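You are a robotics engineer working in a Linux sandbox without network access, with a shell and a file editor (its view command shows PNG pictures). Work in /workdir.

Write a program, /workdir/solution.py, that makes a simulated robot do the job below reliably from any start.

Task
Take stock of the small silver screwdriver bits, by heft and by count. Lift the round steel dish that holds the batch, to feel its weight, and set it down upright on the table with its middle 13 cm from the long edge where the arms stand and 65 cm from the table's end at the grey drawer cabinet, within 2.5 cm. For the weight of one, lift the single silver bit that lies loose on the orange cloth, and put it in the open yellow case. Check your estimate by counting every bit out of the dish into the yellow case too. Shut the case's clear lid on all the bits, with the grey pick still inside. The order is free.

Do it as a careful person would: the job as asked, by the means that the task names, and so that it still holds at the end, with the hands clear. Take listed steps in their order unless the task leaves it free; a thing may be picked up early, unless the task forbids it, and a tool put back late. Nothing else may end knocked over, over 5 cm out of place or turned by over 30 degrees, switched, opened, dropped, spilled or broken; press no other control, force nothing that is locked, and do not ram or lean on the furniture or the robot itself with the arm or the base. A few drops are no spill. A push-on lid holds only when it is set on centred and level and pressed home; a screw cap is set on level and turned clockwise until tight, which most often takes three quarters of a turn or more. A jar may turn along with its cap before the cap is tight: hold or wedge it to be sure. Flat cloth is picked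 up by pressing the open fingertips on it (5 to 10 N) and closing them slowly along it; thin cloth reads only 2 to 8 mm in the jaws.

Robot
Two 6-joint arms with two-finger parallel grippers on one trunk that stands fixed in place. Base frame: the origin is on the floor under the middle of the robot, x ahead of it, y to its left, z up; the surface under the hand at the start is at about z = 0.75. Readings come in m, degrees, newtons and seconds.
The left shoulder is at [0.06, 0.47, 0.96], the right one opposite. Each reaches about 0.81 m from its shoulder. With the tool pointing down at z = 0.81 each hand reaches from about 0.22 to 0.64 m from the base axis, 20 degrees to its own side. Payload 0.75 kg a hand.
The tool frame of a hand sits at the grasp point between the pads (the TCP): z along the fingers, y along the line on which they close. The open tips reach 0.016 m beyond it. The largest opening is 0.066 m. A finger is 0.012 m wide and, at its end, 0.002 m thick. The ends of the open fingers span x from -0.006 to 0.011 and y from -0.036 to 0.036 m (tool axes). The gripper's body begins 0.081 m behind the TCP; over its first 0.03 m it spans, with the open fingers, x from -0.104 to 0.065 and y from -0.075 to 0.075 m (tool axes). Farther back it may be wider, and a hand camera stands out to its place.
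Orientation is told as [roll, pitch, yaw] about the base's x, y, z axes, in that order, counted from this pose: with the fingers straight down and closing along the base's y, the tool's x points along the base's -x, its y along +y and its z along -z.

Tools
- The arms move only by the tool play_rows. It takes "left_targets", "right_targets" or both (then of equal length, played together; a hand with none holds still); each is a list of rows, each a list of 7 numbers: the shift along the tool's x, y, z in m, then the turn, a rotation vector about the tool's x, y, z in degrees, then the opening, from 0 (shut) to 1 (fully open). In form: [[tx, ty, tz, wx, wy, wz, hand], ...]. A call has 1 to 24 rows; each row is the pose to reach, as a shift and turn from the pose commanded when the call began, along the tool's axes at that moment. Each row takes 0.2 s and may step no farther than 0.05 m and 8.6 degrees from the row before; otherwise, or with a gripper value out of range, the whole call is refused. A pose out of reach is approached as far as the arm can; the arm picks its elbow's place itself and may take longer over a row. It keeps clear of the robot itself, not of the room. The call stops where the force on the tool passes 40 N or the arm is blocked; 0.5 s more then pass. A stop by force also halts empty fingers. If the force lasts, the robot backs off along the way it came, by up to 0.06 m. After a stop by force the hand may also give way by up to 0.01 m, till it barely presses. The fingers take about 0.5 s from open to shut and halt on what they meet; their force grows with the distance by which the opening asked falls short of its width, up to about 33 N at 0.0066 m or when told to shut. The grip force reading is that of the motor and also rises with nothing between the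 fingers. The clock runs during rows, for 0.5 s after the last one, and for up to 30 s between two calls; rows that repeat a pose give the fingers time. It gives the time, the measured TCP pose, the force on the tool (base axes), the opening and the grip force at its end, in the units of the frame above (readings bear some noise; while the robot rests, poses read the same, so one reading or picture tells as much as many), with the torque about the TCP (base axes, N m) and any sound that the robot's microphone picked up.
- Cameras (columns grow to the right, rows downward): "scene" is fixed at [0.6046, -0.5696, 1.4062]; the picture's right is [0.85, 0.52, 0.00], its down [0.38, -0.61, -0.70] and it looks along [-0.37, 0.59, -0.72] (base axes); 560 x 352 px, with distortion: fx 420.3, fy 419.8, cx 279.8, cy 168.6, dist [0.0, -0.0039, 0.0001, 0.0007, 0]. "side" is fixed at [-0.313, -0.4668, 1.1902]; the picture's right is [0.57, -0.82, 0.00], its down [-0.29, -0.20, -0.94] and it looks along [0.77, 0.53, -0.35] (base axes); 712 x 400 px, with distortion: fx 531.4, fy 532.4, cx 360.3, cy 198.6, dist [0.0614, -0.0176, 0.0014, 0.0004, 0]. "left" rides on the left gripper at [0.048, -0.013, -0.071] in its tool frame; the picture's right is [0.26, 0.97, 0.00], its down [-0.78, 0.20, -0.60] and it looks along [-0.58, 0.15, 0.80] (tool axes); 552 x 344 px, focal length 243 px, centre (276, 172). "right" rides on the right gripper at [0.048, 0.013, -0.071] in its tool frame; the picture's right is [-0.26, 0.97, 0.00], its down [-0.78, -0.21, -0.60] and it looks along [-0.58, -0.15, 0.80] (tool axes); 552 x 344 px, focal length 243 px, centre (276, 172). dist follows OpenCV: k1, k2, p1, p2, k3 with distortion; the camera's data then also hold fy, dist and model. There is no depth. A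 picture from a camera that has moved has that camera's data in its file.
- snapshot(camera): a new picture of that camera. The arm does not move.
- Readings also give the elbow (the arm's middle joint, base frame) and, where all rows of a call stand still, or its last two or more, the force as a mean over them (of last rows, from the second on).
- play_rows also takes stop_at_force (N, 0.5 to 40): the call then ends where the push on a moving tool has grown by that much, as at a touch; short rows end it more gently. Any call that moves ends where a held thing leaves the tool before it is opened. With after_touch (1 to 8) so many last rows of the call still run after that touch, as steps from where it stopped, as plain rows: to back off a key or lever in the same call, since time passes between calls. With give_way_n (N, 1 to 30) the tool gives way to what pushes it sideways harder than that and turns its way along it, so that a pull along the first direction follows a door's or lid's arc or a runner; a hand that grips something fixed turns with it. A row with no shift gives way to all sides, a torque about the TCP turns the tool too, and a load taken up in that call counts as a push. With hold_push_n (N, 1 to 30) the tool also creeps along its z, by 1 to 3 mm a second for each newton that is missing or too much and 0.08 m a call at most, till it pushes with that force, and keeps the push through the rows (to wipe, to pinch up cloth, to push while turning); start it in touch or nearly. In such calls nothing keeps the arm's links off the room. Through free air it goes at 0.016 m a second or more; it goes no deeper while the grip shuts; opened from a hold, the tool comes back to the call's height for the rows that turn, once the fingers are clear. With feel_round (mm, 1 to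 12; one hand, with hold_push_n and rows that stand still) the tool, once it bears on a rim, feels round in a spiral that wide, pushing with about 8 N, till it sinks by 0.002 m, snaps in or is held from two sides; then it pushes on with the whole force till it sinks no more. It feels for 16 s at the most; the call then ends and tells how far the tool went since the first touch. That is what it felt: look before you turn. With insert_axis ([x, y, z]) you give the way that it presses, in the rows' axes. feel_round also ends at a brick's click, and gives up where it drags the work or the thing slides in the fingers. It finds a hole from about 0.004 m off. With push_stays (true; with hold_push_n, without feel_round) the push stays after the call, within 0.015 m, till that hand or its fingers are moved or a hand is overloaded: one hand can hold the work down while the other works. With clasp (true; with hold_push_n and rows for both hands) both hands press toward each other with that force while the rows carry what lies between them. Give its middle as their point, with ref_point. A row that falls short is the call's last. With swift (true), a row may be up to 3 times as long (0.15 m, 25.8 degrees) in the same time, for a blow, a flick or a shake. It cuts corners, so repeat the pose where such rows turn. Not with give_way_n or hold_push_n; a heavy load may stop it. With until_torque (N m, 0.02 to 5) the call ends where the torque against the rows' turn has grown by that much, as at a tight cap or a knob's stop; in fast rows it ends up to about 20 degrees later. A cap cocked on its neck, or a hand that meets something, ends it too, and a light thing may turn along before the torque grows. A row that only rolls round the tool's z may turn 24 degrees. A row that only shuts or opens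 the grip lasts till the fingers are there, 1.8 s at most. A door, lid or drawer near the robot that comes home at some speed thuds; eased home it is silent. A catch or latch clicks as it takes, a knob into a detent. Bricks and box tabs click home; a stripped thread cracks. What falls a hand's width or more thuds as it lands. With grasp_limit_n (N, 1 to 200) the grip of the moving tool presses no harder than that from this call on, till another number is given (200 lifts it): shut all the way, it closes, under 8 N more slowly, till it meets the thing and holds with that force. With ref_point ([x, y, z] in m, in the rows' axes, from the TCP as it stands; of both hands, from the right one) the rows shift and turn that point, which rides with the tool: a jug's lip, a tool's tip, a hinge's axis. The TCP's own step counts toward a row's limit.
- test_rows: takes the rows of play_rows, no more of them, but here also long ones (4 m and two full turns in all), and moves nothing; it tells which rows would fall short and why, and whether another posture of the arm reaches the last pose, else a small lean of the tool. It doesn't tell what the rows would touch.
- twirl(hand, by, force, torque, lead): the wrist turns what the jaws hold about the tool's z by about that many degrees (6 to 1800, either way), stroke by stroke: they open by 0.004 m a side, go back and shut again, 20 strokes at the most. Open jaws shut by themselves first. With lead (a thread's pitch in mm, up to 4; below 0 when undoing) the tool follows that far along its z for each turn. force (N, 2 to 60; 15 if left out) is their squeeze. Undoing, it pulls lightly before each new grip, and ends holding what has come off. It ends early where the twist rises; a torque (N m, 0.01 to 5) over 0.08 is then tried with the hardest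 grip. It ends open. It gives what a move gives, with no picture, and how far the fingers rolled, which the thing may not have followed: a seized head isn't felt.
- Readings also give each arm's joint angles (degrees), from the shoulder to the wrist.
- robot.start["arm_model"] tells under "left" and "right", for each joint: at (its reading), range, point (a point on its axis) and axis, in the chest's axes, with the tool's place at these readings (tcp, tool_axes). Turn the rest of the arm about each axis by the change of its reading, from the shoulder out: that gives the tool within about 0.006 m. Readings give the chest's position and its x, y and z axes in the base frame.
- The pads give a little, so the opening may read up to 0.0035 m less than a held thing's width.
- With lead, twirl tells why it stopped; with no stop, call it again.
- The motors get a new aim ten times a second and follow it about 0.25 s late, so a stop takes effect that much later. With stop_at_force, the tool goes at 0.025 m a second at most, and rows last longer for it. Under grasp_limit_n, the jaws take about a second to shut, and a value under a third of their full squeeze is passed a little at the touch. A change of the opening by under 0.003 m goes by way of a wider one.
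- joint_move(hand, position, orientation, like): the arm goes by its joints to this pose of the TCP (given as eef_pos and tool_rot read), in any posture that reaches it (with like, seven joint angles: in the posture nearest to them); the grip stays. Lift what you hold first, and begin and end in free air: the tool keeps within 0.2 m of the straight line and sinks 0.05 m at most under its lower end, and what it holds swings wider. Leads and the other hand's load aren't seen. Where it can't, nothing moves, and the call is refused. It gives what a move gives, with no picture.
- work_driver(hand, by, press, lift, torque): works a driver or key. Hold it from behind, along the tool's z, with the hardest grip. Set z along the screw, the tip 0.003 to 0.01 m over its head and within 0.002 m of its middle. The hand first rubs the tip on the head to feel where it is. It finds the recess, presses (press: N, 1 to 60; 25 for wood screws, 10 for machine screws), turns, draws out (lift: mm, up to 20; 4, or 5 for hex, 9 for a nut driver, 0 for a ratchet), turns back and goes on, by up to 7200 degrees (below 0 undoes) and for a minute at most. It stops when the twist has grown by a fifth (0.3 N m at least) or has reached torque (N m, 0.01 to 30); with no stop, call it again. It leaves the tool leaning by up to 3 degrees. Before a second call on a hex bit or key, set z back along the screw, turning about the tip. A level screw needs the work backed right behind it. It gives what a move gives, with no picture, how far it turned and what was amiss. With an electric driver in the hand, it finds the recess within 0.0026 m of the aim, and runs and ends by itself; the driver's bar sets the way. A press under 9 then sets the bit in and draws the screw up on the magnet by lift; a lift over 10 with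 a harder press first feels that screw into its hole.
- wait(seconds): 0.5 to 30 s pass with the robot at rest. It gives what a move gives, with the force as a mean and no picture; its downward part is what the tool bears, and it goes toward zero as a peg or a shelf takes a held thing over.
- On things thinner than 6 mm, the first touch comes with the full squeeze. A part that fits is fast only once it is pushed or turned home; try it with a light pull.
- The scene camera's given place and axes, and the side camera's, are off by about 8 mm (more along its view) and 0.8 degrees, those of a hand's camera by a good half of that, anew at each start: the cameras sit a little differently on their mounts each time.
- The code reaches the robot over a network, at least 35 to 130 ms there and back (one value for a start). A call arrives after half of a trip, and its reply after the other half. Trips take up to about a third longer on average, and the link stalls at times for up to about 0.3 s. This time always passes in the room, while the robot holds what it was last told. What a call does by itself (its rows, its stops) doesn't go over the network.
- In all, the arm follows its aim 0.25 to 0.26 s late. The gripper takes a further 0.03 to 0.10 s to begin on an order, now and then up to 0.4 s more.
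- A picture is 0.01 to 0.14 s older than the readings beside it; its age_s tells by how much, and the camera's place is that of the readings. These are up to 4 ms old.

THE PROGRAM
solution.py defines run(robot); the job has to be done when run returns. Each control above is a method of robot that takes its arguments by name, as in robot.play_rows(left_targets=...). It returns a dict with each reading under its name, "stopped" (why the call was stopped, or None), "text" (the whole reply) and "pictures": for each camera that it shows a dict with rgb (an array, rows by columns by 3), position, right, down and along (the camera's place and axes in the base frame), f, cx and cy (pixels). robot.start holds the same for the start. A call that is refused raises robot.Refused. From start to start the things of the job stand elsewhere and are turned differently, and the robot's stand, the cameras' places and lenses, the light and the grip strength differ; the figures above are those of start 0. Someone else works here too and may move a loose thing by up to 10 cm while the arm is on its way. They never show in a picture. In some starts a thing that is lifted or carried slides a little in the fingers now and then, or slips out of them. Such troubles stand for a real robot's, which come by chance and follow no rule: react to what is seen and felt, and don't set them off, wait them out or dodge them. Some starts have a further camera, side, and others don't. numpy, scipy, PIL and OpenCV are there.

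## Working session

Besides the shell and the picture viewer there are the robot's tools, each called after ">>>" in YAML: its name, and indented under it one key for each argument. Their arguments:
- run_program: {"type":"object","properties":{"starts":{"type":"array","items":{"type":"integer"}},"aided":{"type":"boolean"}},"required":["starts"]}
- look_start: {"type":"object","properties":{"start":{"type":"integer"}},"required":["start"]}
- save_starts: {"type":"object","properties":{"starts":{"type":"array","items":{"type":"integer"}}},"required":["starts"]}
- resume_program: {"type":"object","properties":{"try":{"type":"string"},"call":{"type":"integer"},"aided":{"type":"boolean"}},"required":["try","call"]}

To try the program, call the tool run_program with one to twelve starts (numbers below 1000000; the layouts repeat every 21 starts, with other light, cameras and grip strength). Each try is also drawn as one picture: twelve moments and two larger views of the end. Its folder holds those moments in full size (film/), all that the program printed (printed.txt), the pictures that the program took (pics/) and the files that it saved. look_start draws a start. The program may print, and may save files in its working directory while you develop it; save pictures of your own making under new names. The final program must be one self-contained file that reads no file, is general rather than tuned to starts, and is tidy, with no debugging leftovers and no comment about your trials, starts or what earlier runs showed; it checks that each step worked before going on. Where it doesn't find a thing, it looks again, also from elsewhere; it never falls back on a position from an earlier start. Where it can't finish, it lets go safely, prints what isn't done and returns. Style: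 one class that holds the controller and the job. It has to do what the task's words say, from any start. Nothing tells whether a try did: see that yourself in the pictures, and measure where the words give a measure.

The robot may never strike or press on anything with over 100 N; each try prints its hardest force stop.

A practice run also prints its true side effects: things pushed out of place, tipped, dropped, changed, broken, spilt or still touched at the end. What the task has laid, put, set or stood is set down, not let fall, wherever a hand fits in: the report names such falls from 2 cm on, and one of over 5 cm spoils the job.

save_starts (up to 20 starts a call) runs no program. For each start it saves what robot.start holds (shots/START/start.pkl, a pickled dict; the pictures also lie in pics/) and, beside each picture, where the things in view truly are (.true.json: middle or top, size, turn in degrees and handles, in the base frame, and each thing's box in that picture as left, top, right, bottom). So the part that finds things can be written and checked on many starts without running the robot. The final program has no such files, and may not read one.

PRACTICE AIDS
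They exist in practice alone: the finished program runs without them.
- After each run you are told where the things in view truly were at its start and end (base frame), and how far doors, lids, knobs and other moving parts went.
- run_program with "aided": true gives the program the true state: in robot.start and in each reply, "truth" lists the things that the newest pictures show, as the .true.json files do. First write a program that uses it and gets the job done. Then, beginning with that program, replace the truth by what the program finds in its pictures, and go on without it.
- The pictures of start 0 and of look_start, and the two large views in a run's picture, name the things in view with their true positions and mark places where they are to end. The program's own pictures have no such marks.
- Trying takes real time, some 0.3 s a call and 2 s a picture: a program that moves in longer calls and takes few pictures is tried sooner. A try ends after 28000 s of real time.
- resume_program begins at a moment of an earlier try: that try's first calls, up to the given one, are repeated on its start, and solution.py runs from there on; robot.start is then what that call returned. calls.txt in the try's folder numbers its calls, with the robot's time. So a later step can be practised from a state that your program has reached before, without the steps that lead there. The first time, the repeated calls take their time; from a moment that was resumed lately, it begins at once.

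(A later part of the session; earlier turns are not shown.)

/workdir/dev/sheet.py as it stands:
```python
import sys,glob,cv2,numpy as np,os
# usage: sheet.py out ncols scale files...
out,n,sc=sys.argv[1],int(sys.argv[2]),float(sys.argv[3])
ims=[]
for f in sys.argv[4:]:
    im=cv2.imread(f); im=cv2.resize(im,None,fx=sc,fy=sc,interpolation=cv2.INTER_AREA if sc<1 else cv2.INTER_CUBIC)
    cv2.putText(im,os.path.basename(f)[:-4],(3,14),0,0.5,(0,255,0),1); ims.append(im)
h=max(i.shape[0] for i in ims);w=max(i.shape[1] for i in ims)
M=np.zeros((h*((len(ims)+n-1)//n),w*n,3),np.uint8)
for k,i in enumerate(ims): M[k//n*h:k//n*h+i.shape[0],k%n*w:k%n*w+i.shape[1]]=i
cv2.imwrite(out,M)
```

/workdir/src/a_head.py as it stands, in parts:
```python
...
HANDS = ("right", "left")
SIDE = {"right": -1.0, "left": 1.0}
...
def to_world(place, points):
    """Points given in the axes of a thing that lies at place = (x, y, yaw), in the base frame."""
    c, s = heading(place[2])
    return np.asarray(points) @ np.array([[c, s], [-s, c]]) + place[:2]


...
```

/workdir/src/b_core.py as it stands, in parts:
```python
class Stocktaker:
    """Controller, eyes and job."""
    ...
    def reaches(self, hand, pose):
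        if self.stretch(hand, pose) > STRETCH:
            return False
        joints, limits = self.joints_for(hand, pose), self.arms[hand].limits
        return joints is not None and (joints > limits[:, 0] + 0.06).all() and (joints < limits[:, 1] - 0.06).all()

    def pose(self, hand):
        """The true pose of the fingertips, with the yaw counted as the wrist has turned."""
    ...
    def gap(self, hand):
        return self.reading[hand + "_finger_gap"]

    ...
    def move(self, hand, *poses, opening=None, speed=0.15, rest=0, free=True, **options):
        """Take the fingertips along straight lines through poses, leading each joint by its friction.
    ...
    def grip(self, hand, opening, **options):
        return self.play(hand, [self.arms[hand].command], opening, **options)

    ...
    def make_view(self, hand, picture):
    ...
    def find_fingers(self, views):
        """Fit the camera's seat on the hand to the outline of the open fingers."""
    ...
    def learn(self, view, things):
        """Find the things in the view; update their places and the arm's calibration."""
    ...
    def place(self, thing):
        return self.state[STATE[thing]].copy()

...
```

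```bash
cd /workdir && python dev/sheet.py view/a.png 2 1.3 start0/pics/000_scene.png start0/pics/000_right.png start0/pics/000_left.png start0/pics/000_side.png && cat shots/0/pics/*scene.true.json 2>/dev/null | head -c 3000; ls shots/0 shots/0/pics
```

```text
{"time_s": 0.0, "things": [{"name": "steel parts dish", "centre": [0.38, -0.25, 0.771], "size": [0.15, 0.146, 0.042], "yaw": -90.0, "tilt": 0, "foot_top_z": [0.75, 0.792], "box": [227, 216, 315, 294]}, {"name": "orange work table", "top": [0.69, 0.372, 0.75], "size": [1.825, 0.89], "yaw": -90.0}, {"name": "driver bit", "centre": [0.316, -0.03, 0.752], "size": [0.028, 0.004, 0.005], "yaw": -90.0, "tilt": 30, "foot_top_z": [0.749, 0.755]}, {"name": "yellow bit case", "centre": [0.399, -0.06, 0.756], "size": [0.13, 0.074, 0.013], "yaw": -90.0, "tilt": 0, "foot_top_z": [0.75, 0.763], "box": [301, 170, 358, 226]}, {"name": "driver bit", "centre": [0.396, -0.235, 0.766], "size": [0.028, 0.004, 0.005], "yaw": -90.0, "tilt": 30, "foot_top_z": [0.763, 0.769], "box": [279, 251, 288, 262]}, {"name": "driver bit", "centre": [0.366, -0.265, 0.766], "size": [0.028, 0.004, 0.005], "yaw": -90.0, "tilt": 30, "foot_top_z": [0.763, 0.769], "box": [255, 255, 265, 267]}, {"name": "bit case lid", "centre": [0.465, -0.06, 0.786], "handles": [[0.484, -0.06, 0.815]], "moves": "turns", "axis": [0.0, 1.0, 0.0], "pivot": [0.437, -0.06, 0.759], "now": 125.3, "shut_open": [0.0, 180.0], "box": [336, 175, 386, 227]}, {"name": "plastic opening pick", "centre": [0.393, -0.019, 0.755], "size": [0.028, 0.025, 0.001], "yaw": -90.0, "tilt": 0, "foot_top_z": [0.754, 0.755], "box": [331, 177, 342, 187]}, {"name": "blue parts tray", "centre": [0.62, -0.27, 0.759], "size": [0.2, 0.14, 0.018], "yaw": -87.0, "tilt": 0, "foot_top_z": [0.75, 0.768], "box":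 [337, 272, 457, 354]}]}shots/0:
pics
start.pkl

shots/0/pics:
000_left.json
000_left.png
000_left.true.json
000_right.json
000_right.png
000_right.true.json
000_scene.json
000_scene.png
000_scene.true.json
000_side.json
000_side.png
000_side.true.json
```

View /workdir/view/a.png

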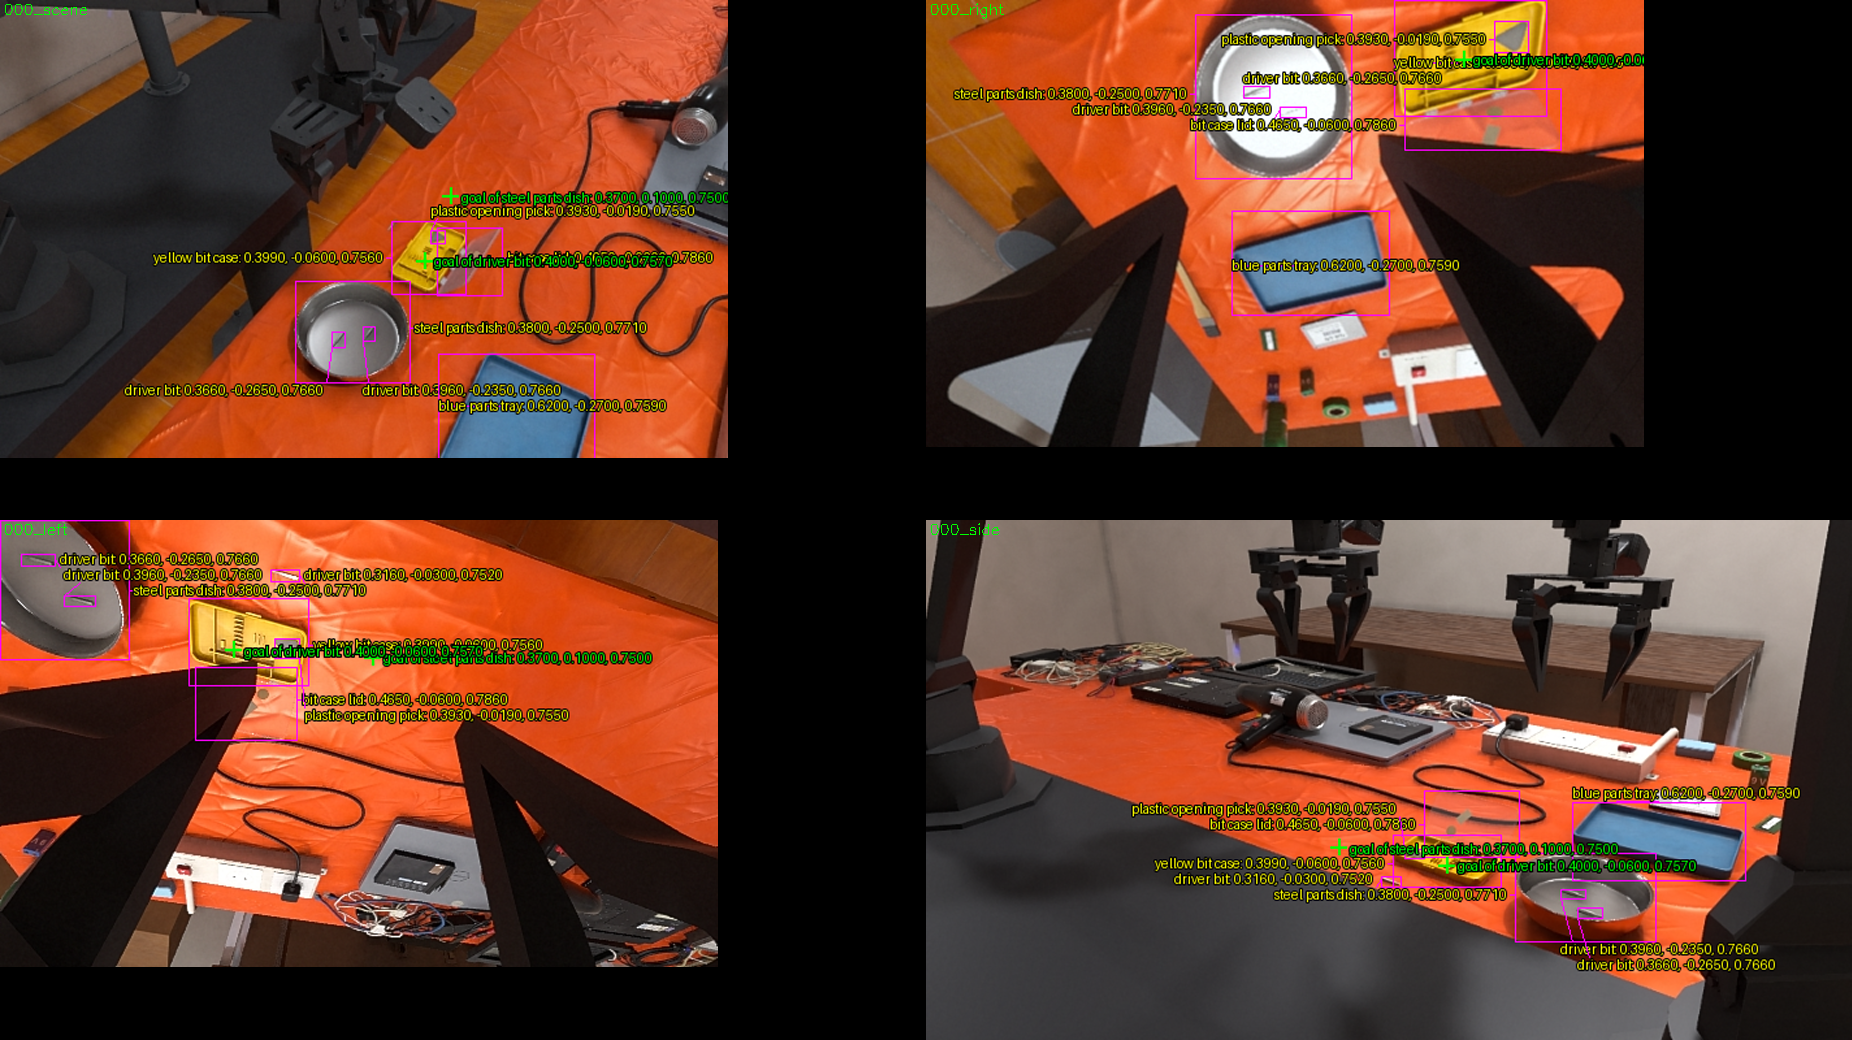

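```bash
cd /workdir && python dev/replay.py 3 8 | cut -c1-170
```

```text
[  -7.6   -0.1    1.7   -0.1   -0.2    0.2]
3  right0 ['dish']           tab [   6.5   46.0    0.9] case [-400.5   60.0    0.0] dish [   2.1    2.7] 94 0.42 0.0 0.7s
3  right1 ['case']           tab [  -1.9   45.8    0.7] case [  -8.3    9.4    1.0] dish [  -4.2    6.5] 75 0.11 0.9 0.4s
3  right2 ['case']           tab [  -4.5   45.8    0.5] case [  -9.4   11.9    0.6] dish [  -6.0    9.6] 79 0.14 1.8 0.4s
3  right3 ['case']           tab [  -1.2   45.9    1.0] case [  -9.2   12.8    1.1] dish [  -5.3   11.6] 42 0.08 2.6 0.5s
3  right4 ['case']           tab [  -3.3  385.2    0.5] case [  -6.1    7.9    0.5] dish [  -4.9    7.7] 118 0.20 3.5 0.5s
3  right5 ['dish']           tab [  -1.0  383.8    0.5] case [  -3.9    6.4    0.5] dish [  -2.4    6.5] 50 0.14 3.5 0.2s
3  right6 ['case', 'dish']   tab [  -0.2  383.3    0.5] case [  -3.7    5.7    0.5] dish [  -1.9    6.7] 143 0.15 4.3 0.5s
3  right7 ['case', 'dish']   tab [  -0.5  383.0    0.6] case [  -4.3    5.2    0.6] dish [  -2.2    6.9] 183 0.23 5.0 0.5s
3  right8 []                 tab [  -0.5  383.0    0.6] case [  -4.3    5.2    0.6] dish [  -2.2    6.9] 1 0.00 5.0 0.1s
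3  right9 ['case']           tab [  -0.6  382.8    0.6] case [  -4.3    5.5    0.6] dish [  -2.2    6.5] 65 0.14 5.9 0.4s
[   1.3    3.4   -1.1   -0.4    0.1   -0.2]
3   left0 ['case']           tab [  -1.0  380.3    0.6] case [  -4.5    3.1    0.5] dish [  -2.7    4.2] 71 0.23 6.8 0.9s
3   left1 ['case']           tab [  -9.9  383.9    1.2] case [ -15.6    9.2    0.8] dish [ -12.5   10.0] 65 0.39 7.6 0.5s
3   left2 ['case']           tab [  -9.2  382.1    1.2] case [ -14.7    7.3    0.8] dish [ -11.8    8.1] 70 0.41 8.5 0.5s
3   left3 []                 tab [  -9.2  382.1    1.2] case [ -14.7    7.3    0.8] dish [ -11.8    8.1] 1 0.00 8.5 0.2s
3   left4 ['case']           tab [  -7.0  380.3    1.1] case [ -12.7    6.4    0.7] dish [  -9.3    6.0] 82 0.31 9.3 0.5s
3   left5 ['case']           tab [  -5.8  380.3    1.0] case [ -11.5    6.4    0.5] dish [  -8.0    5.8] 58 0.19 10.1 0.4s
3   left6 ['case', 'dish']   tab [  -8.5  381.0    0.9] case [ -12.5    3.2    0.5] dish [ -11.1    7.5] 134 0.74 10.9 0.5s
3   left7 ['dish']           tab [  -8.9  380.2    0.9] case [ -12.4    2.6    0.6] dish [ -11.8    6.9] 63 0.52 10.9 0.5s
3   left8 ['case']           tab [  -7.0  382.1    0.8] case [  -9.3    4.2    0.4] dish [ -10.0    8.4] 55 0.35 11.7 0.5s
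3   left9 ['case']           tab [  -6.7  382.2    0.8] case [  -9.1    3.9    0.4] dish [  -9.5    8.5] 63 0.14 12.6 0.4s
[  -4.3   -1.5    3.5    0.1    0.2   -0.0]
8  right0 ['dish']           tab [-186.0  400.0    0.0] case [-350.5  -90.0    0.0] dish [  16.0   -4.4] 57 0.23 0.0 0.8s
8  right1 ['case']           tab [-186.0  400.0    0.0] case [  15.8   -5.7    0.9] dish [  12.8   -1.0] 70 0.12 0.7 0.5s
8  right2 ['case']           tab [-186.0  400.0    0.0] case [  18.9   -4.3   -0.1] dish [  13.2    0.5] 81 0.19 1.5 0.4s
8  right3 ['case']           tab [-186.0  400.0    0.0] case [  19.7   -4.8   -1.3] dish [  10.8   -0.6] 51 0.22 2.2 0.4s
8  right4 ['case']           tab [-185.3  376.0   -0.8] case [  19.0   -6.7   -1.6] dish [   9.3   -2.8] 102 0.31 2.9 0.5s
8  right5 ['dish']           tab [-185.4  376.6   -0.6] case [  21.9   -5.1   -1.6] dish [  13.8   -2.1] 51 0.36 2.9 0.4s
8  right6 ['case', 'dish']   tab [-185.5  376.0   -0.4] case [  19.0   -4.5   -1.3] dish [  14.1   -2.3] 124 0.32 3.5 0.4s
8  right7 ['case', 'dish']   tab [  24.4  374.6   -0.4] case [  17.8   -6.0   -1.3] dish [  14.0   -4.7] 159 0.28 4.1 0.5s
8  right8 []                 tab [  24.4  374.6   -0.4] case [  17.8   -6.0   -1.3] dish [  14.0   -4.7] 1 0.00 4.1 0.1s
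8  right9 ['case']           tab [  24.2  373.1    0.0] case [  14.8   -3.9   -0.9] dish [  12.7   -3.5] 64 0.23 4.8 0.4s
[  -2.1   -0.5   -3.3    0.0    0.2   -0.1]
8   left0 ['case', 'dish']   tab [  23.8  372.0    0.8] case [   4.3   -0.2   -0.1] dish [   5.1    0.9] 114 0.35 5.4 0.8s
8   left1 ['case']           tab [ -34.4  373.8    1.0] case [   3.2    1.6    0.1] dish [   4.2    2.4] 82 0.27 6.2 0.5s
8   left2 ['case']           tab [ -39.4  374.2    1.0] case [   3.0    2.2    0.1] dish [   4.0    2.9] 81 0.28 7.0 0.5s
8   left3 ['case', 'dish']   tab [ -37.9  373.5    1.0] case [   4.0    0.5    0.3] dish [   4.2    2.4] 88 0.26 7.8 0.4s
8   left4 ['dish']           tab [  -3.0  374.1    0.6] case [   4.3   -1.6    0.1] dish [   4.3    0.1] 84 0.32 7.8 0.2s
8   left5 ['dish']           tab [  -2.3  374.3    0.5] case [   5.0   -1.5    0.1] dish [   4.5   -0.6] 43 0.28 7.8 0.4s
8   left6 ['dish']           tab [  -2.2  373.7    0.6] case [   4.6   -1.7    0.1] dish [   4.8   -0.7] 59 0.30 7.8 0.2s
8   left7 ['dish']           tab [  -2.3  373.8    0.6] case [   4.6   -1.5    0.1] dish [   4.7   -0.6] 73 0.26 7.8 0.2s
8   left8 []                 tab [  -2.3  373.8    0.6] case [   4.6   -1.5    0.1] dish [   4.7   -0.6] 1 0.00 7.8 0.3s
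8   left9 ['case']           tab [  -3.2  373.9    0.6] case [   4.0   -1.4    0.2] dish [   4.5   -0.4] 66 0.30 8.6 0.4s
```

View /workdir/view/a.png

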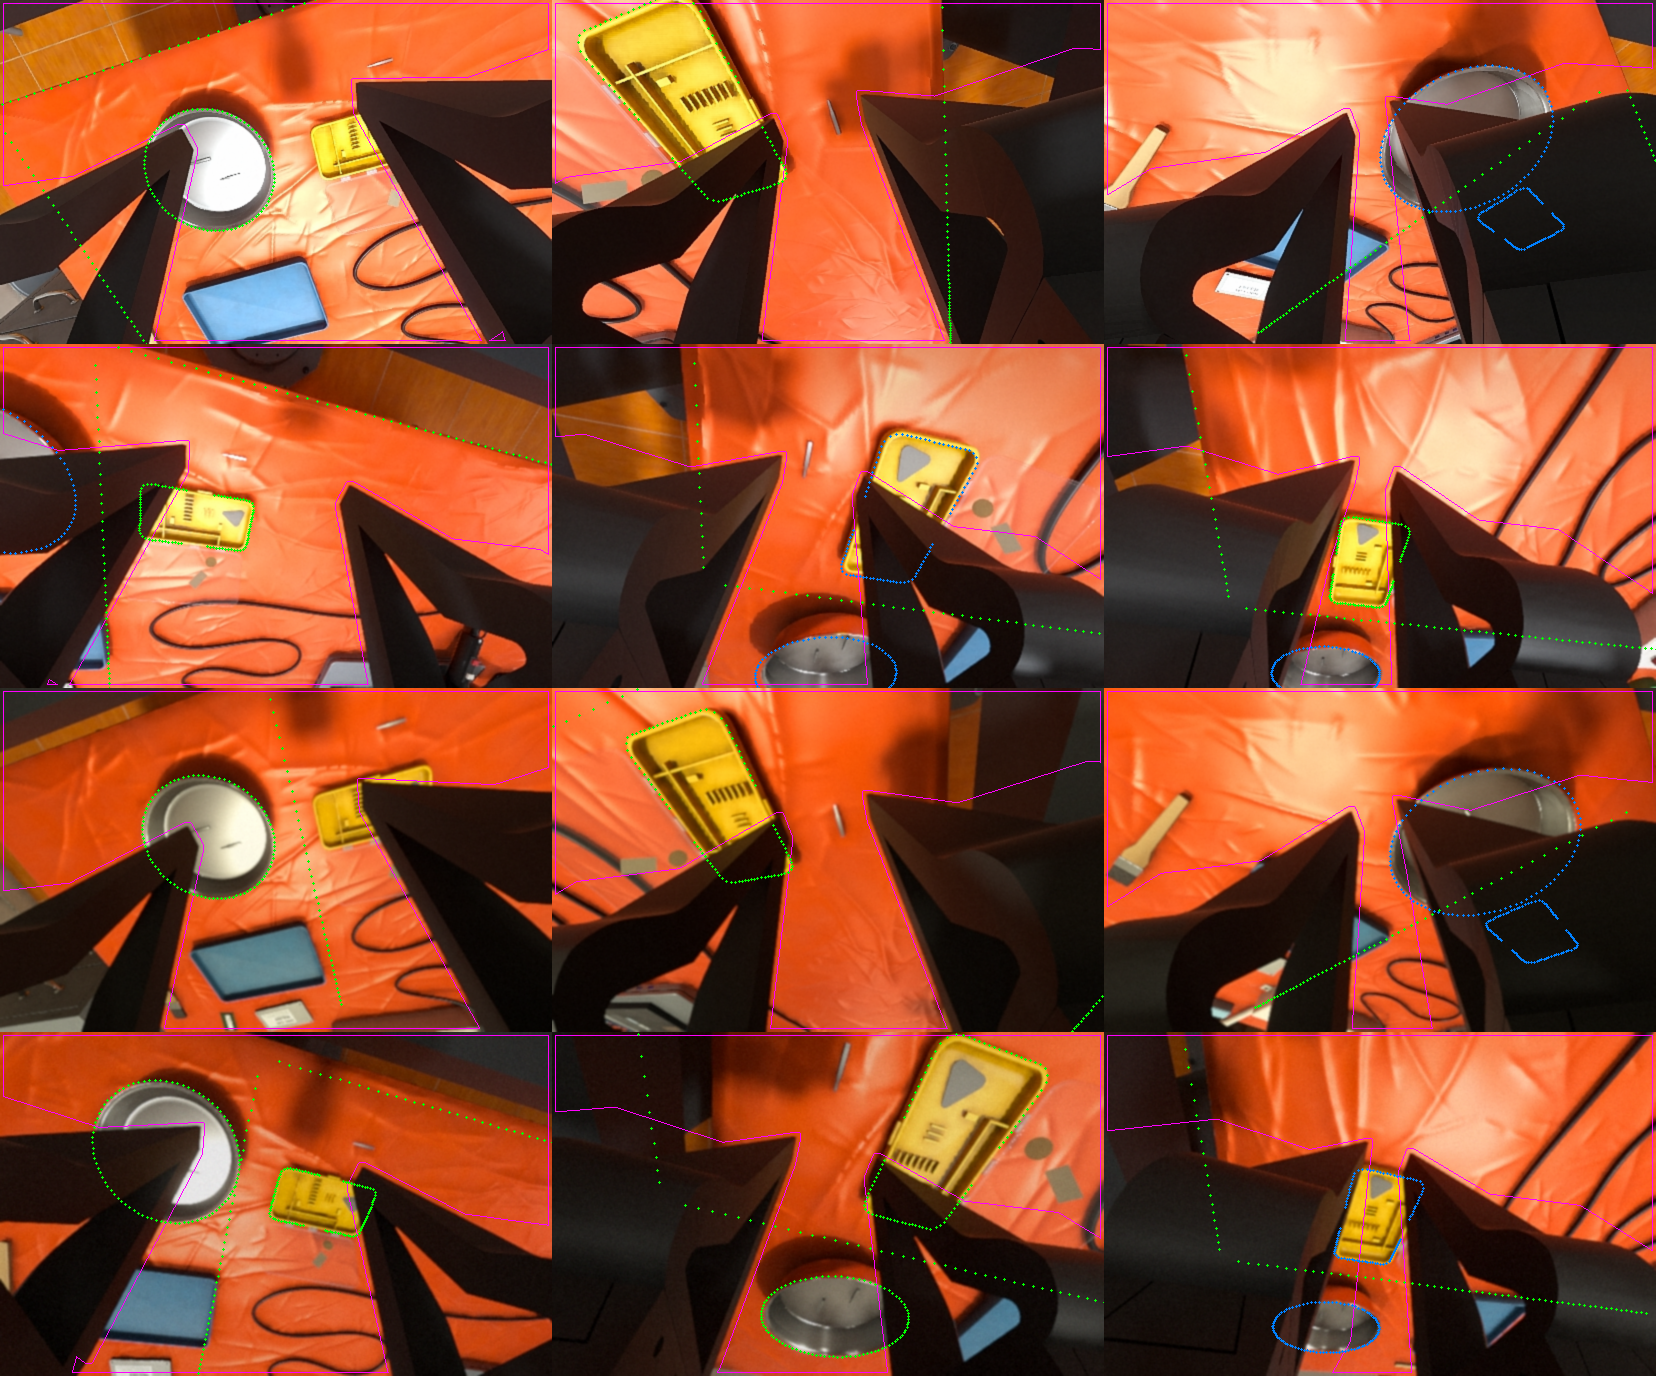

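```bash
cd /workdir && cat > dev/rec.py <<'EOF'


# ---- development recorder ----
import pickle, time, traceback
np.set_printoptions(suppress=True, linewidth=200, precision=4)
class Recorder:
    def __init__(self, robot):
        self._robot = robot; self.start = robot.start; self.Refused = robot.Refused
        self.log = [('start', {}, robot.start, '')]; self.tag = ''
    def __getattr__(self, name):
        def call(**kw):
            r = getattr(self._robot, name)(**kw); self.log.append((name, kw, r, self.tag)); return r
        return call
    def save(self):
        pickle.dump(self.log, open('log.pkl', 'wb'))
EOF
cat > dev/exp1.py <<'EOF'

def run(robot):
    R = Recorder(robot); J = Stocktaker(R)
    def go(h, *ps, **k):
        ok = J.move(h, *[np.array(p, float) for p in ps], **k)
        e = J.pose(h) - ps[-1]
        print(R.tag, h, 'ok' if ok else J.reading['text'][:150], 't', J.reading['time_s'], 'err mm', (e[:3]*1e3).round(1), e[3:].round(1), 'gap', J.gap(h), 'F', J.reading[h+'_wrist_force'], J.reading[h+'_gripper_force'])
    def look(h, tag):
        R.tag = tag; v = J.look(h, ('case', 'dish')); return v
    try:
        go('left', (0.34, 0.33, 1.0, 0, 0, 25), rest=1)
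        go('right', (0.34, -0.40, 1.0, 0, 0, 25), rest=1)
        for h in HANDS:
            R.tag = h + '_s0'
            v = J.make_view(h, R.snapshot(camera=h)['pictures'][h])
            J.find_fingers([J.make_view(h, robot.start['pictures'][h]), v]); J.learn(v, ('case', 'dish'))
        for h, ps in (('left', [(0.33, 0.12, 0.98, 0, 0, 20), (0.3, 0.2, 0.95, -90, 0, 0), (0.3, 0.38, 1.0, 0, 0, 0)]),
                      ('right', [(0.3, -0.36, 0.95, -70, 0, 0), (0.34, -0.25, 1.0, 0, 0, 25), (0.33, -0.1, 0.97, 0, 0, 18)])):
            for k, p in enumerate(ps):
                if not J.reaches(h, np.array(p, float)): print('no reach', h, p); continue
                go(h, p, rest=1); look(h, f'{h}_s{k+1}')
        c = J.place('case'); print('case', c, 'dish', J.place('dish'))
        h = 'right' if c[1] < 0 else 'left'; sg = -SIDE[h]
        if h == 'left': go('right', (0.3, -0.38, 1.0, 0, 0, 0))
        def cp(u, v, z, yaw, roll=0, pitch=0):
            c = J.place('case'); return np.r_[to_world(c, [u, v]), z, np.degrees(c[2]) + yaw, roll, pitch]
        for k, a in enumerate([(-0.04, 0, 0.86, 0), (-0.03, 0, 0.82, 0), (-0.06, -sg*0.02, 0.84, sg*50), (-0.0845, 0.03-sg*0.02, 0.82, sg*90), (-0.0845, 0.03, 0.785, sg*90)]):
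            go(h, cp(*a), rest=1); look(h, f'near{k}')
        go(h, cp(-0.0845, 0.03, 0.765, sg*90), rest=1, opening=0.018, speed=0.05); look(h, 'over')
        go(h, cp(-0.0845, 0.03, 0.755, sg*90), rest=1, speed=0.03); look(h, 'low')
        go(h, cp(-0.0845, 0.03, 0.747, sg*90), rest=1, speed=0.03, free=False); look(h, 'down')
        J.grip(h, 0.0); print('gap', J.gap(h), J.reading[h+'_gripper_force'], J.pose(h), J.reading['text'][-200:]); look(h, 'shut')
        go(h, cp(-0.0845, 0.03, 0.79, sg*90), rest=1, speed=0.05); look(h, 'up')
        go(h, cp(-0.013, -0.051, 0.79, 0), rest=1); look(h, 'case')
        go(h, cp(-0.013, -0.051, 0.766, 0), rest=1, speed=0.05); look(h, 'case2')
        go(h, cp(-0.013, -0.051, 0.755, 0), rest=1, speed=0.03, free=False); look(h, 'case3')
        J.grip(h, 0.009); print('gap', J.gap(h)); look(h, 'open')
        go(h, cp(-0.013, -0.051, 0.80, 0), rest=1, speed=0.05)
        go(h, cp(-0.03, -0.03, 0.81, 0), rest=1, opening=0.066); look(h, 'after')
        print([t for t in R.log[-1][2]['truth'] if 'bit' in t['name']])
    except Exception:
        traceback.print_exc()
    finally:
        R.save()
EOF
cat src/a_head.py src/b_core.py dev/rec.py dev/exp1.py > solution.py
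```

```text
(no output)
```

>>> run_program:
  starts: [0,1,8,14]
  aided: true

```text
start 0: the program ran to its end; ended at 61 s after 47 calls; force stops 0; side effects: none; picture: runs/005_start0/film.png
truly, at the start (base frame, m): steel parts dish middle [0.38, -0.25, 0.771], turned -90.0 degrees; orange work table top [0.69, 0.372, 0.75], turned -90.0 degrees; driver bit middle [0.316, -0.03, 0.752], turned -90.0 degrees; yellow bit case middle [0.399, -0.06, 0.756], turned -90.0 degrees; driver bit middle [0.396, -0.235, 0.766], turned -90.0 degrees; driver bit middle [0.366, -0.265, 0.766], turned -90.0 degrees; bit case lid middle [0.465, -0.06, 0.786], turned to 125.3 degrees (shut 0.0, open 180.0); plastic opening pick middle [0.393, -0.019, 0.755], turned -90.0 degrees; blue parts tray middle [0.62, -0.27, 0.759], turned -87.0 degrees
truly, at the end (base frame, m): steel parts dish middle [0.38, -0.25, 0.771], turned -90.0 degrees; orange work table top [0.69, 0.372, 0.75], turned -90.0 degrees; driver bit middle [0.386, -0.111, 0.756], turned 179.0 degrees; yellow bit case middle [0.399, -0.061, 0.756], turned -90.0 degrees; driver bit middle [0.396, -0.235, 0.766], turned -90.0 degrees; driver bit middle [0.366, -0.265, 0.766], turned -90.0 degrees; bit case lid middle [0.465, -0.061, 0.786], turned to 125.4 degrees (shut 0.0, open 180.0); plastic opening pick middle [0.393, -0.019, 0.755], turned -90.0 degrees; blue parts tray middle [0.62, -0.27, 0.759], turned -87.0 degrees; hair dryer cord middle [0.626, 0.108, 0.756]; dryer heat switch middle [0.599, 0.487, 0.798], slid to -0.0 (shut 0.0, open 0.009); dryer power switch middle [0.626, 0.483, 0.808], slid to -0.0 (shut 0.0, open 0.009)
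truly, parts that move: bit case lid turns from 0 (shut) to 180 (open) degrees: 125.3 at the start, 125.3 to 125.4 on the way, 125.4 at the end; dryer heat switch slides from 0 (shut) to 9 (open) mm: -0 at the start, -0 to -0 on the way, -0 at the end; dryer power switch slides from 0 (shut) to 9 (open) mm: -0 at the start, -0 to -0 on the way, -0 at the end
.0, -3.3] 0.0
case [ 0.3859 -0.0619 -0.0563] dish [ 0.3745 -0.235   0.3464]
right_s3 right ok t 28.2 err mm [ 0.7  0.  -0.5] [-0.4 -0.3  0.2] gap 0.066 F [1.7, 2.0, 4.6] 0.0
near0 right ok t 30.1 err mm [-0.1 -1.3  0.7] [ 0.   0.  -0.2] gap 0.066 F [-10.1, -11.1, 2.6] 0.1
near1 right ok t 33.2 err mm [-0.4 -1.1 -5.8] [-0.  -0.1  0.4] gap 0.066 F [11.0, 16.8, -3.3] 0.0
near2 right ok t 35.9 err mm [1.4 3.2 3.6] [ 0.1 -0.3 -0.5] gap 0.066 F [-7.9, -14.8, 1.8] 0.2
near3 right ok t 37.8 err mm [-1.  -1.5 -0. ] [-0.3  0.1  0.2] gap 0.066 F [-6.7, -15.0, 3.5] 0.0
near4 right ok t 39.7 err mm [-1.1  0.6 -0. ] [0.3 0.3 0.2] gap 0.0178 F [-7.1, -12.7, 4.3] 0.1
over right ok t 41.4 err mm [ 0.6  0.6 -0.2] [-0.  -0.3 -0. ] gap 0.0178 F [1.6, 3.9, 5.0] 0.2
low right ok t 43.1 err mm [1.  0.3 3.8] [-0.   0.  -0.2] gap 0.0182 F [1.7, 2.4, 11.5] 0.8
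gap 0.003 32.9 [ 0.3104 -0.0254  0.751  89.4031  0.3324 -0.1221] 0.245, 1.1271]
right joints allow a turn about the tool's z of: [200.0, -140.0]
chest position: [-0.0002, -0.0002, 0.9599]
chest axes: [[1.0, 0.0, 0.0003], [0.0, 1.0, 0.0001], [-0.0003, -0.0001, 1.0]]
shut right ok t 46.8 err mm [ 0.8 -3.  -4.9] [-0.2  0.5  0.7] gap 0.0026 F [-1.3, 0.2, -8.2] 33.3
up right ok t 50.8 err mm [0.8 0.6 2.3] [ 0.1  0.2 -0.5] gap 0.0026 F [6.2, 6.7, -7.3] 32.8
case right ok t 52.9 err mm [-0.2 -0.   2. ] [-0.1  0.5 -0.1] gap 0.0026 F [0.0, 0.7, 4.8] 32.4
case2 right ok t 54.9 err mm [ 0.7 -0.6 -0. ] [-0.2 -0.   0.1] gap 0.0026 F [-9.4, -11.0, 4.3] 32.6
gap 0.0096
open right ok t 58.8 err mm [-0.4  0.  -0.6] [ 0.1 -0.5  0.2] gap 0.0096 F [0.3, -1.0, -7.8] 0.0
open right ok t 60.4 err mm [-1.6  0.3 -0.7] [-0.2  0.2  0.4] gap 0.0657 F [1.0, 1.5, -8.0] 0.2
[{'name': 'driver bit', 'centre': [0.386, -0.111, 0.756], 'size': [0.028, 0.004, 0.005], 'yaw': 179.0, 'tilt': 30, 'foot_top_z': [0.753, 0.759]}, {'name': 'yellow bit case', 'centre': [0.399, -0.061, 0.756], 'size': [0.13, 0.074, 0.013], 'yaw': -90.0, 'tilt': 0, 'foot_top_z': [0.75, 0.763]}, {'name': 'driver bit', 'centre': [0.396, -0.235, 0.766], 'size': [0.028, 0.004, 0.005], 'yaw': -90.0, 'tilt': 30, 'foot_top_z': [0.763, 0.769]}, {'name': 'driver bit', 'centre': [0.366, -0.265, 0.766], 'size': [0.028, 0.004, 0.005], 'yaw': -90.0, 'tilt': 30, 'foot_top_z': [0.763, 0.769]}, {'name': 'bit case lid', 'centre': [0.465, -0.061, 0.786], 'handles': [[0.484, -0.061, 0.815]], 'moves': 'turns', 'axis': [0.0, 1.0, 0.0], 'pivot': [0.437, -0.061, 0.759], 'now': 125.4, 'shut_open': [0.0, 180.0]}]

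start 1: the program ran to its end; ended at 66 s after 48 calls; force stops 0; side effects: none; picture: runs/005_start1/film.png
truly, at the start (base frame, m): steel parts dish middle [0.38, -0.15, 0.771], turned -90.0 degrees; driver bit middle [0.316, 0.07, 0.752], turned -90.0 degrees; yellow bit case middle [0.399, 0.04, 0.756], turned -90.0 degrees; driver bit middle [0.396, -0.135, 0.766], turned -90.0 degrees; driver bit middle [0.366, -0.165, 0.766], turned -90.0 degrees; bit case lid middle [0.465, 0.04, 0.786], turned to 125.3 degrees (shut 0.0, open 180.0); plastic opening pick middle [0.393, 0.081, 0.755], turned -90.0 degrees; blue parts tray middle [0.62, -0.17, 0.759], turned -87.0 degrees; hair dryer cord middle [0.626, 0.208, 0.756]
truly, at the end (base frame, m): steel parts dish middle [0.38, -0.15, 0.771], turned -90.0 degrees; driver bit middle [0.386, -0.009, 0.756], turned 0.0 degrees; yellow bit case middle [0.399, 0.04, 0.756], turned -90.0 degrees; driver bit middle [0.396, -0.135, 0.766], turned -90.0 degrees; driver bit middle [0.366, -0.165, 0.766], turned -90.0 degrees; bit case lid middle [0.465, 0.04, 0.785], turned to 125.9 degrees (shut 0.0, open 180.0); plastic opening pick middle [0.393, 0.08, 0.755], turned -91.0 degrees; blue parts tray middle [0.62, -0.17, 0.759], turned -87.0 degrees; hair dryer cord middle [0.626, 0.208, 0.756]; dusting brush middle [0.644, -0.37, 0.754], turned -6.0 degrees
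truly, parts that move: bit case lid turns from 0 (shut) to 180 (open) degrees: 125.3 at the start, 125.3 to 125.9 on the way, 125.9 at the end; dryer heat switch slides from 0 (shut) to 9 (open) mm: -0 at the start, -0 to -0 on the way, -0 at the end; dryer power switch slides from 0 (shut) to 9 (open) mm: -0 at the start, -0 to -0 on the way, -0 at the end
ht ok t 29.4 err mm [-0.2  0.   0.1] [0.  0.4 0.4] gap 0.0659 F [13.1, 4.9, 4.0] 0.1
right_s3 left ok t 32.9 err mm [-2.7 -1.4 -1.4] [ 0.1  1.  -0.3] gap 0.0659 F [-13.1, 20.1, -1.7] 0.1
near0 left ok t 34.8 err mm [2.3 0.6 1.3] [-0.1 -0.6  0.1] gap 0.0659 F [2.4, -5.1, 5.7] 0.0
near1 left ok t 37.9 err mm [-2.9  1.3 -5.8] [-0.2  0.9  0.6] gap 0.0659 F [12.3, -18.5, -3.5] 0.1
near2 left ok t 40.5 err mm [ 0.1 -1.   1. ] [ 0.1 -0.3 -0.1] gap 0.0659 F [11.7, -16.7, -3.1] 0.1
near3 left ok t 42.3 err mm [ 1.8 -0.1  2.2] [-0.1  0.3  0.1] gap 0.0659 F [-8.5, 14.1, 3.0] 0.1
near4 left ok t 44.3 err mm [-0.4 -2.   1.3] [ 0.3 -0.1 -0.6] gap 0.0181 F [2.4, -4.2, 5.8] 0.1
over left ok t 46.1 err mm [ 0.8  0.3 -0.8] [-0.2  0.1  0. ] gap 0.0181 F [2.5, -2.0, 5.1] 0.1
low left ok t 47.9 err mm [0.7 0.8 3.8] [0.1 0.2 0. ] gap 0.0185 F [-4.7, 11.0, 10.4] 0.1
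gap 0.003 21.0 [  0.3005   0.068    0.7507 -90.3417  -0.3648   0.2293] 0219, -0.483, 1.2628]
left joints allow a turn about the tool's z of: [140.0, -200.0]
chest position: [-0.0001, 0.0, 0.96]
chest axes: [[1.0, 0.0, 0.0003], [0.0, 1.0, -0.0001], [-0.0003, 0.0001, 1.0]]
shut left ok t 51.5 err mm [-0.5  2.7 -2.3] [ 0.1 -0.   0.6] gap 0.003 F [-1.8, 2.2, -10.1] 21.0
up left ok t 55.5 err mm [-0.7  0.3 -0.8] [-0.1  0.2  0.4] gap 0.003 F [-19.0, 27.5, 1.4] 21.2
case left ok t 57.6 err mm [2.2 0.4 1.2] [ 0.2 -0.2 -0.3] gap 0.003 F [4.8, -7.2, 4.7] 21.2
case2 left ok t 59.6 err mm [-1.9  1.  -1.1] [0.1 0.4 0.5] gap 0.003 F [-10.5, 16.0, 6.5] 21.0
gap 0.0078
open left ok t 63.8 err mm [-1.6 -0.1 -4.2] [-0.3  0.5  0.4] gap 0.0081 F [-3.7, 4.2, -7.3] 0.0
open left ok t 65.3 err mm [ 0.5  0.6 -0.4] [ 0.1 -0.3 -0.4] gap 0.0659 F [16.7, -24.5, -3.8] 0.1
[{'name': 'driver bit', 'centre': [0.386, -0.009, 0.756], 'size': [0.028, 0.004, 0.005], 'yaw': 0.0, 'tilt': 30, 'foot_top_z': [0.753, 0.759]}, {'name': 'yellow bit case', 'centre': [0.399, 0.04, 0.756], 'size': [0.13, 0.074, 0.013], 'yaw': -90.0, 'tilt': 0, 'foot_top_z': [0.75, 0.763]}, {'name': 'driver bit', 'centre': [0.396, -0.135, 0.766], 'size': [0.028, 0.004, 0.005], 'yaw': -90.0, 'tilt': 30, 'foot_top_z': [0.763, 0.769]}, {'name': 'driver bit', 'centre': [0.366, -0.165, 0.766], 'size': [0.028, 0.004, 0.005], 'yaw': -90.0, 'tilt': 30, 'foot_top_z': [0.763, 0.769]}, {'name': 'bit case lid', 'centre': [0.465, 0.04, 0.785], 'handles': [[0.485, 0.04, 0.814]], 'moves': 'turns', 'axis': [0.01, 1.0, 0.0], 'pivot': [0.437, 0.04, 0.759], 'now': 125.9, 'shut_open': [0.0, 180.0]}]

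start 8: the program ran to its end; ended at 64 s after 48 calls; force stops 0; side effects: none; picture: runs/005_start8/film.png
truly, at the start (base frame, m): steel parts dish middle [0.33, -0.1, 0.771], turned -90.0 degrees; driver bit middle [0.266, 0.12, 0.752], turned -90.0 degrees; yellow bit case middle [0.349, 0.09, 0.756], turned -90.0 degrees; driver bit middle [0.346, -0.085, 0.766], turned -90.0 degrees; driver bit middle [0.316, -0.115, 0.766], turned -90.0 degrees; bit case lid middle [0.415, 0.09, 0.786], turned to 125.3 degrees (shut 0.0, open 180.0); plastic opening pick middle [0.343, 0.131, 0.755], turned -90.0 degrees; hair dryer cord middle [0.576, 0.258, 0.756]; blue parts tray middle [0.57, -0.12, 0.759], turned -87.0 degrees
truly, at the end (base frame, m): steel parts dish middle [0.33, -0.1, 0.771], turned -90.0 degrees; driver bit middle [0.337, 0.04, 0.756], turned 0.0 degrees; yellow bit case middle [0.349, 0.089, 0.756], turned -90.0 degrees; driver bit middle [0.346, -0.085, 0.766], turned -90.0 degrees; driver bit middle [0.316, -0.115, 0.766], turned -90.0 degrees; bit case lid middle [0.415, 0.089, 0.786], turned to 125.4 degrees (shut 0.0, open 180.0); plastic opening pick middle [0.343, 0.131, 0.755], turned -90.0 degrees; blue parts tray middle [0.57, -0.12, 0.759], turned -87.0 degrees; hair dryer cord middle [0.576, 0.258, 0.756]; dusting brush middle [0.594, -0.319, 0.754], turned -6.0 degrees
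truly, parts that move: bit case lid turns from 0 (shut) to 180 (open) degrees: 125.3 at the start, 125.3 to 125.4 on the way, 125.4 at the end; dryer power switch slides from 0 (shut) to 9 (open) mm: -0 at the start, -0 to -0 on the way, -0 at the end
k t 29.2 err mm [-1.3  0.9  1.1] [-0.2  0.6 -0. ] gap 0.0659 F [12.5, 5.0, 4.4] 0.1
right_s3 left ok t 32.4 err mm [ 0.2  1.5 -4.7] [-0.1  0.8  0. ] gap 0.0659 F [-8.9, 14.8, -0.5] 0.0
near0 left ok t 34.3 err mm [ 1.1 -0.5  0.3] [ 0.2 -0.1  0.1] gap 0.0659 F [1.2, -2.9, 4.9] 0.2
near1 left ok t 37.3 err mm [-0.5  0.6 -4. ] [-0.3  0.5  0.5] gap 0.0659 F [8.7, -14.5, -3.2] 0.1
near2 left ok t 40.0 err mm [-0.1 -0.6  2.1] [ 0.1  0.3 -0.2] gap 0.0659 F [8.2, -13.5, -4.7] 0.0
near3 left ok t 41.8 err mm [-0.1  0.7  0.4] [-0.1 -0.2  0.1] gap 0.0659 F [-5.7, 10.9, 4.5] 0.0
near4 left ok t 43.6 err mm [ 0.5 -1.1  1. ] [ 0.2  0.  -0.2] gap 0.018 F [0.9, -1.5, 4.5] 0.0
over left ok t 45.4 err mm [ 0.6 -0.2  0.1] [ 0.1  0.2 -0.3] gap 0.018 F [1.9, -3.9, 5.3] 0.1
low left ok t 46.8 err mm [0.  1.  2.9] [-0.   0.2  0. ] gap 0.0184 F [-6.5, 13.8, 12.5] 1.2
gap 0.0029 33.1 [  0.2583   0.1133   0.7501 -91.347   -0.0501   0.2133] : [0.019, -0.484, 1.2629]
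left joints allow a turn about the tool's z of: [140.0, -200.0]
chest position: [-0.0002, -0.0, 0.9598]
chest axes: [[1.0, 0.0, 0.0002], [0.0, 1.0, 0.0], [-0.0002, 0.0, 1.0]]
shut left ok t 50.0 err mm [-1.2  2.2 -3.2] [-0.4 -0.3  0.6] gap 0.0029 F [-0.4, 0.9, -9.8] 33.1
up left ok t 53.9 err mm [0.4 1.2 1.1] [0.1 0.1 0.3] gap 0.0029 F [-10.8, 15.9, 1.6] 32.8
case left ok t 55.9 err mm [ 1.3 -1.3  0.2] [ 0.  -0.  -0.3] gap 0.0029 F [2.6, -2.9, 4.1] 33.3
case2 left ok t 57.6 err mm [-1.5 -0.1  0.2] [ 0.2 -0.   0.2] gap 0.0029 F [1.3, -0.5, 5.1] 32.7
gap 0.009
open left ok t 62.4 err mm [ 0.8  0.7 -3.1] [-0.2  0.   0.2] gap 0.009 F [1.2, -3.0, -7.6] 0.1
open left ok t 64.0 err mm [-0.6 -0.4  0.1] [ 0.  -0.1 -0. ] gap 0.0659 F [12.0, -17.0, -4.2] 0.0
[{'name': 'driver bit', 'centre': [0.337, 0.04, 0.756], 'size': [0.028, 0.004, 0.005], 'yaw': 0.0, 'tilt': 90, 'foot_top_z': [0.754, 0.758]}, {'name': 'yellow bit case', 'centre': [0.349, 0.089, 0.756], 'size': [0.13, 0.074, 0.013], 'yaw': -90.0, 'tilt': 0, 'foot_top_z': [0.75, 0.763]}, {'name': 'driver bit', 'centre': [0.346, -0.085, 0.766], 'size': [0.028, 0.004, 0.005], 'yaw': -90.0, 'tilt': 30, 'foot_top_z': [0.763, 0.769]}, {'name': 'driver bit', 'centre': [0.316, -0.115, 0.766], 'size': [0.028, 0.004, 0.005], 'yaw': -90.0, 'tilt': 30, 'foot_top_z': [0.763, 0.769]}, {'name': 'bit case lid', 'centre': [0.415, 0.089, 0.786], 'handles': [[0.434, 0.09, 0.815]], 'moves': 'turns', 'axis': [0.0, 1.0, 0.0], 'pivot': [0.387, 0.089, 0.759], 'now': 125.4, 'shut_open': [0.0, 180.0]}]

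start 14: the program ran to its end; ended at 56 s after 47 calls; force stops 0; side effects: none; picture: runs/005_start14/film.png
truly, at the start (base frame, m): steel parts dish middle [0.33, -0.25, 0.771], turned -90.0 degrees; orange work table top [0.64, 0.373, 0.75], turned -90.0 degrees; driver bit middle [0.266, -0.03, 0.752], turned -90.0 degrees; yellow bit case middle [0.349, -0.06, 0.756], turned -90.0 degrees; driver bit middle [0.346, -0.235, 0.766], turned -90.0 degrees; driver bit middle [0.316, -0.265, 0.766], turned -90.0 degrees; bit case lid middle [0.415, -0.06, 0.786], turned to 125.3 degrees (shut 0.0, open 180.0); plastic opening pick middle [0.343, -0.019, 0.755], turned -90.0 degrees; hair dryer cord middle [0.576, 0.108, 0.756]; blue parts tray middle [0.57, -0.27, 0.759], turned -87.0 degrees; dusting brush middle [0.594, -0.469, 0.754], turned -6.0 degrees; spare memory module middle [0.73, -0.39, 0.752], turned -102.0 degrees
truly, at the end (base frame, m): steel parts dish middle [0.33, -0.25, 0.771], turned -90.0 degrees; orange work table top [0.64, 0.373, 0.75], turned -90.0 degrees; driver bit middle [0.335, -0.111, 0.756], turned 179.0 degrees; yellow bit case middle [0.349, -0.06, 0.756], turned -90.0 degrees; driver bit middle [0.346, -0.235, 0.766], turned -90.0 degrees; driver bit middle [0.316, -0.265, 0.766], turned -90.0 degrees; bit case lid middle [0.415, -0.06, 0.786], turned to 125.4 degrees (shut 0.0, open 180.0); plastic opening pick middle [0.343, -0.019, 0.755], turned -90.0 degrees; blue parts tray middle [0.57, -0.27, 0.759], turned -87.0 degrees; hair dryer cord middle [0.576, 0.108, 0.756]; dryer heat switch middle [0.549, 0.487, 0.798], slid to -0.0 (shut 0.0, open 0.009); dryer power switch middle [0.576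, 0.483, 0.808], slid to -0.0 (shut 0.0, open 0.009); hair dryer middle [0.595, 0.531, 0.792], turned -99.0 degrees
truly, parts that move: bit case lid turns from 0 (shut) to 180 (open) degrees: 125.3 at the start, 125.3 to 125.4 on the way, 125.4 at the end; dryer heat switch slides from 0 (shut) to 9 (open) mm: -0 at the start, -0 to -0 on the way, -0 at the end; dryer power switch slides from 0 (shut) to 9 (open) mm: -0 at the start, -0 to -0 on the way, -0 at the end
.1, -3.5] 0.1
case [ 0.3431 -0.0645 -0.0112] dish [ 0.321  -0.2534 -0.0922]
right_s3 right ok t 27.1 err mm [ 2.  -1.7  0.7] [ 0.2  0.  -0.1] gap 0.0659 F [3.0, 2.6, 6.1] 0.0
near0 right ok t 28.8 err mm [-0.4 -1.4 -0.8] [-0.  -0.2 -0.1] gap 0.0659 F [-0.8, -0.7, 4.8] 0.2
near1 right ok t 31.7 err mm [-1.8 -0.6 -4.9] [-0.3  0.1  0.5] gap 0.0659 F [9.6, 15.1, -4.0] 0.1
near2 right ok t 34.1 err mm [0.8 1.7 3.1] [-0.1 -0.3 -0.2] gap 0.0659 F [-5.7, -13.5, 2.5] 0.1
near3 right ok t 35.8 err mm [-0.6 -0.8 -0.2] [ 0.1  0.2 -0.1] gap 0.0659 F [-5.8, -14.3, 3.2] 0.2
near4 right ok t 37.3 err mm [ 0.6 -0.2  0.3] [-0.2 -0.1  0.4] gap 0.0181 F [-5.7, -15.0, 4.4] 0.0
over right ok t 38.9 err mm [-1.5  0.2 -0. ] [ 0.4  0.2 -0.3] gap 0.0181 F [-0.7, 0.2, 4.5] 0.2
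low right ok t 40.4 err mm [ 0.4 -0.6  3.8] [ 0.1 -0.1  0.1] gap 0.0186 F [-10.4, -22.1, 10.8] 1.6
gap 0.0027 33.4 [ 0.2594 -0.0301  0.7509 89.115  -0.0986 -0.1296] .1608, -0.248, 1.145]
right joints allow a turn about the tool's z of: [190.0, -150.0]
chest position: [-0.0001, -0.0002, 0.9599]
chest axes: [[1.0, 0.0, 0.0001], [0.0, 1.0, 0.0], [-0.0001, 0.0, 1.0]]
shut right ok t 43.7 err mm [ 2.7 -2.5 -3.9] [-0.1 -0.2  0.8] gap 0.0027 F [-1.0, -0.9, -9.2] 32.9
up right ok t 47.6 err mm [0.4 1.7 2. ] [0.  0.7 0.1] gap 0.0027 F [9.2, 14.3, -5.3] 33.5
case right ok t 49.5 err mm [2.  1.7 2.9] [-0.2  0.3 -0.3] gap 0.0027 F [2.1, 2.0, 5.5] 32.6
case2 right ok t 51.4 err mm [-1.5  0.5  0.3] [-0.2  0.   0. ] gap 0.0027 F [2.1, 2.6, 5.2] 33.2
gap 0.0086
open right ok t 55.5 err mm [-2.1 -0.9 -2. ] [ 0.2 -0.5  0.1] gap 0.0086 F [-1.2, -0.4, -9.2] 0.0
open right ok t 56.4 err mm [0.7 1.2 2.5] [0.  0.1 0.1] gap 0.0659 F [-2.3, -3.7, -7.0] 0.0
[{'name': 'driver bit', 'centre': [0.335, -0.111, 0.756], 'size': [0.028, 0.004, 0.005], 'yaw': 179.0, 'tilt': 30, 'foot_top_z': [0.753, 0.759]}, {'name': 'yellow bit case', 'centre': [0.349, -0.06, 0.756], 'size': [0.13, 0.074, 0.013], 'yaw': -90.0, 'tilt': 0, 'foot_top_z': [0.75, 0.763]}, {'name': 'driver bit', 'centre': [0.346, -0.235, 0.766], 'size': [0.028, 0.004, 0.005], 'yaw': -90.0, 'tilt': 30, 'foot_top_z': [0.763, 0.769]}, {'name': 'driver bit', 'centre': [0.316, -0.265, 0.766], 'size': [0.028, 0.004, 0.005], 'yaw': -90.0, 'tilt': 30, 'foot_top_z': [0.763, 0.769]}, {'name': 'bit case lid', 'centre': [0.415, -0.06, 0.786], 'handles': [[0.434, -0.06, 0.815]], 'moves': 'turns', 'axis': [0.0, 1.0, 0.0], 'pivot': [0.387, -0.06, 0.759], 'now': 125.4, 'shut_open': [0.0, 180.0]}]
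```

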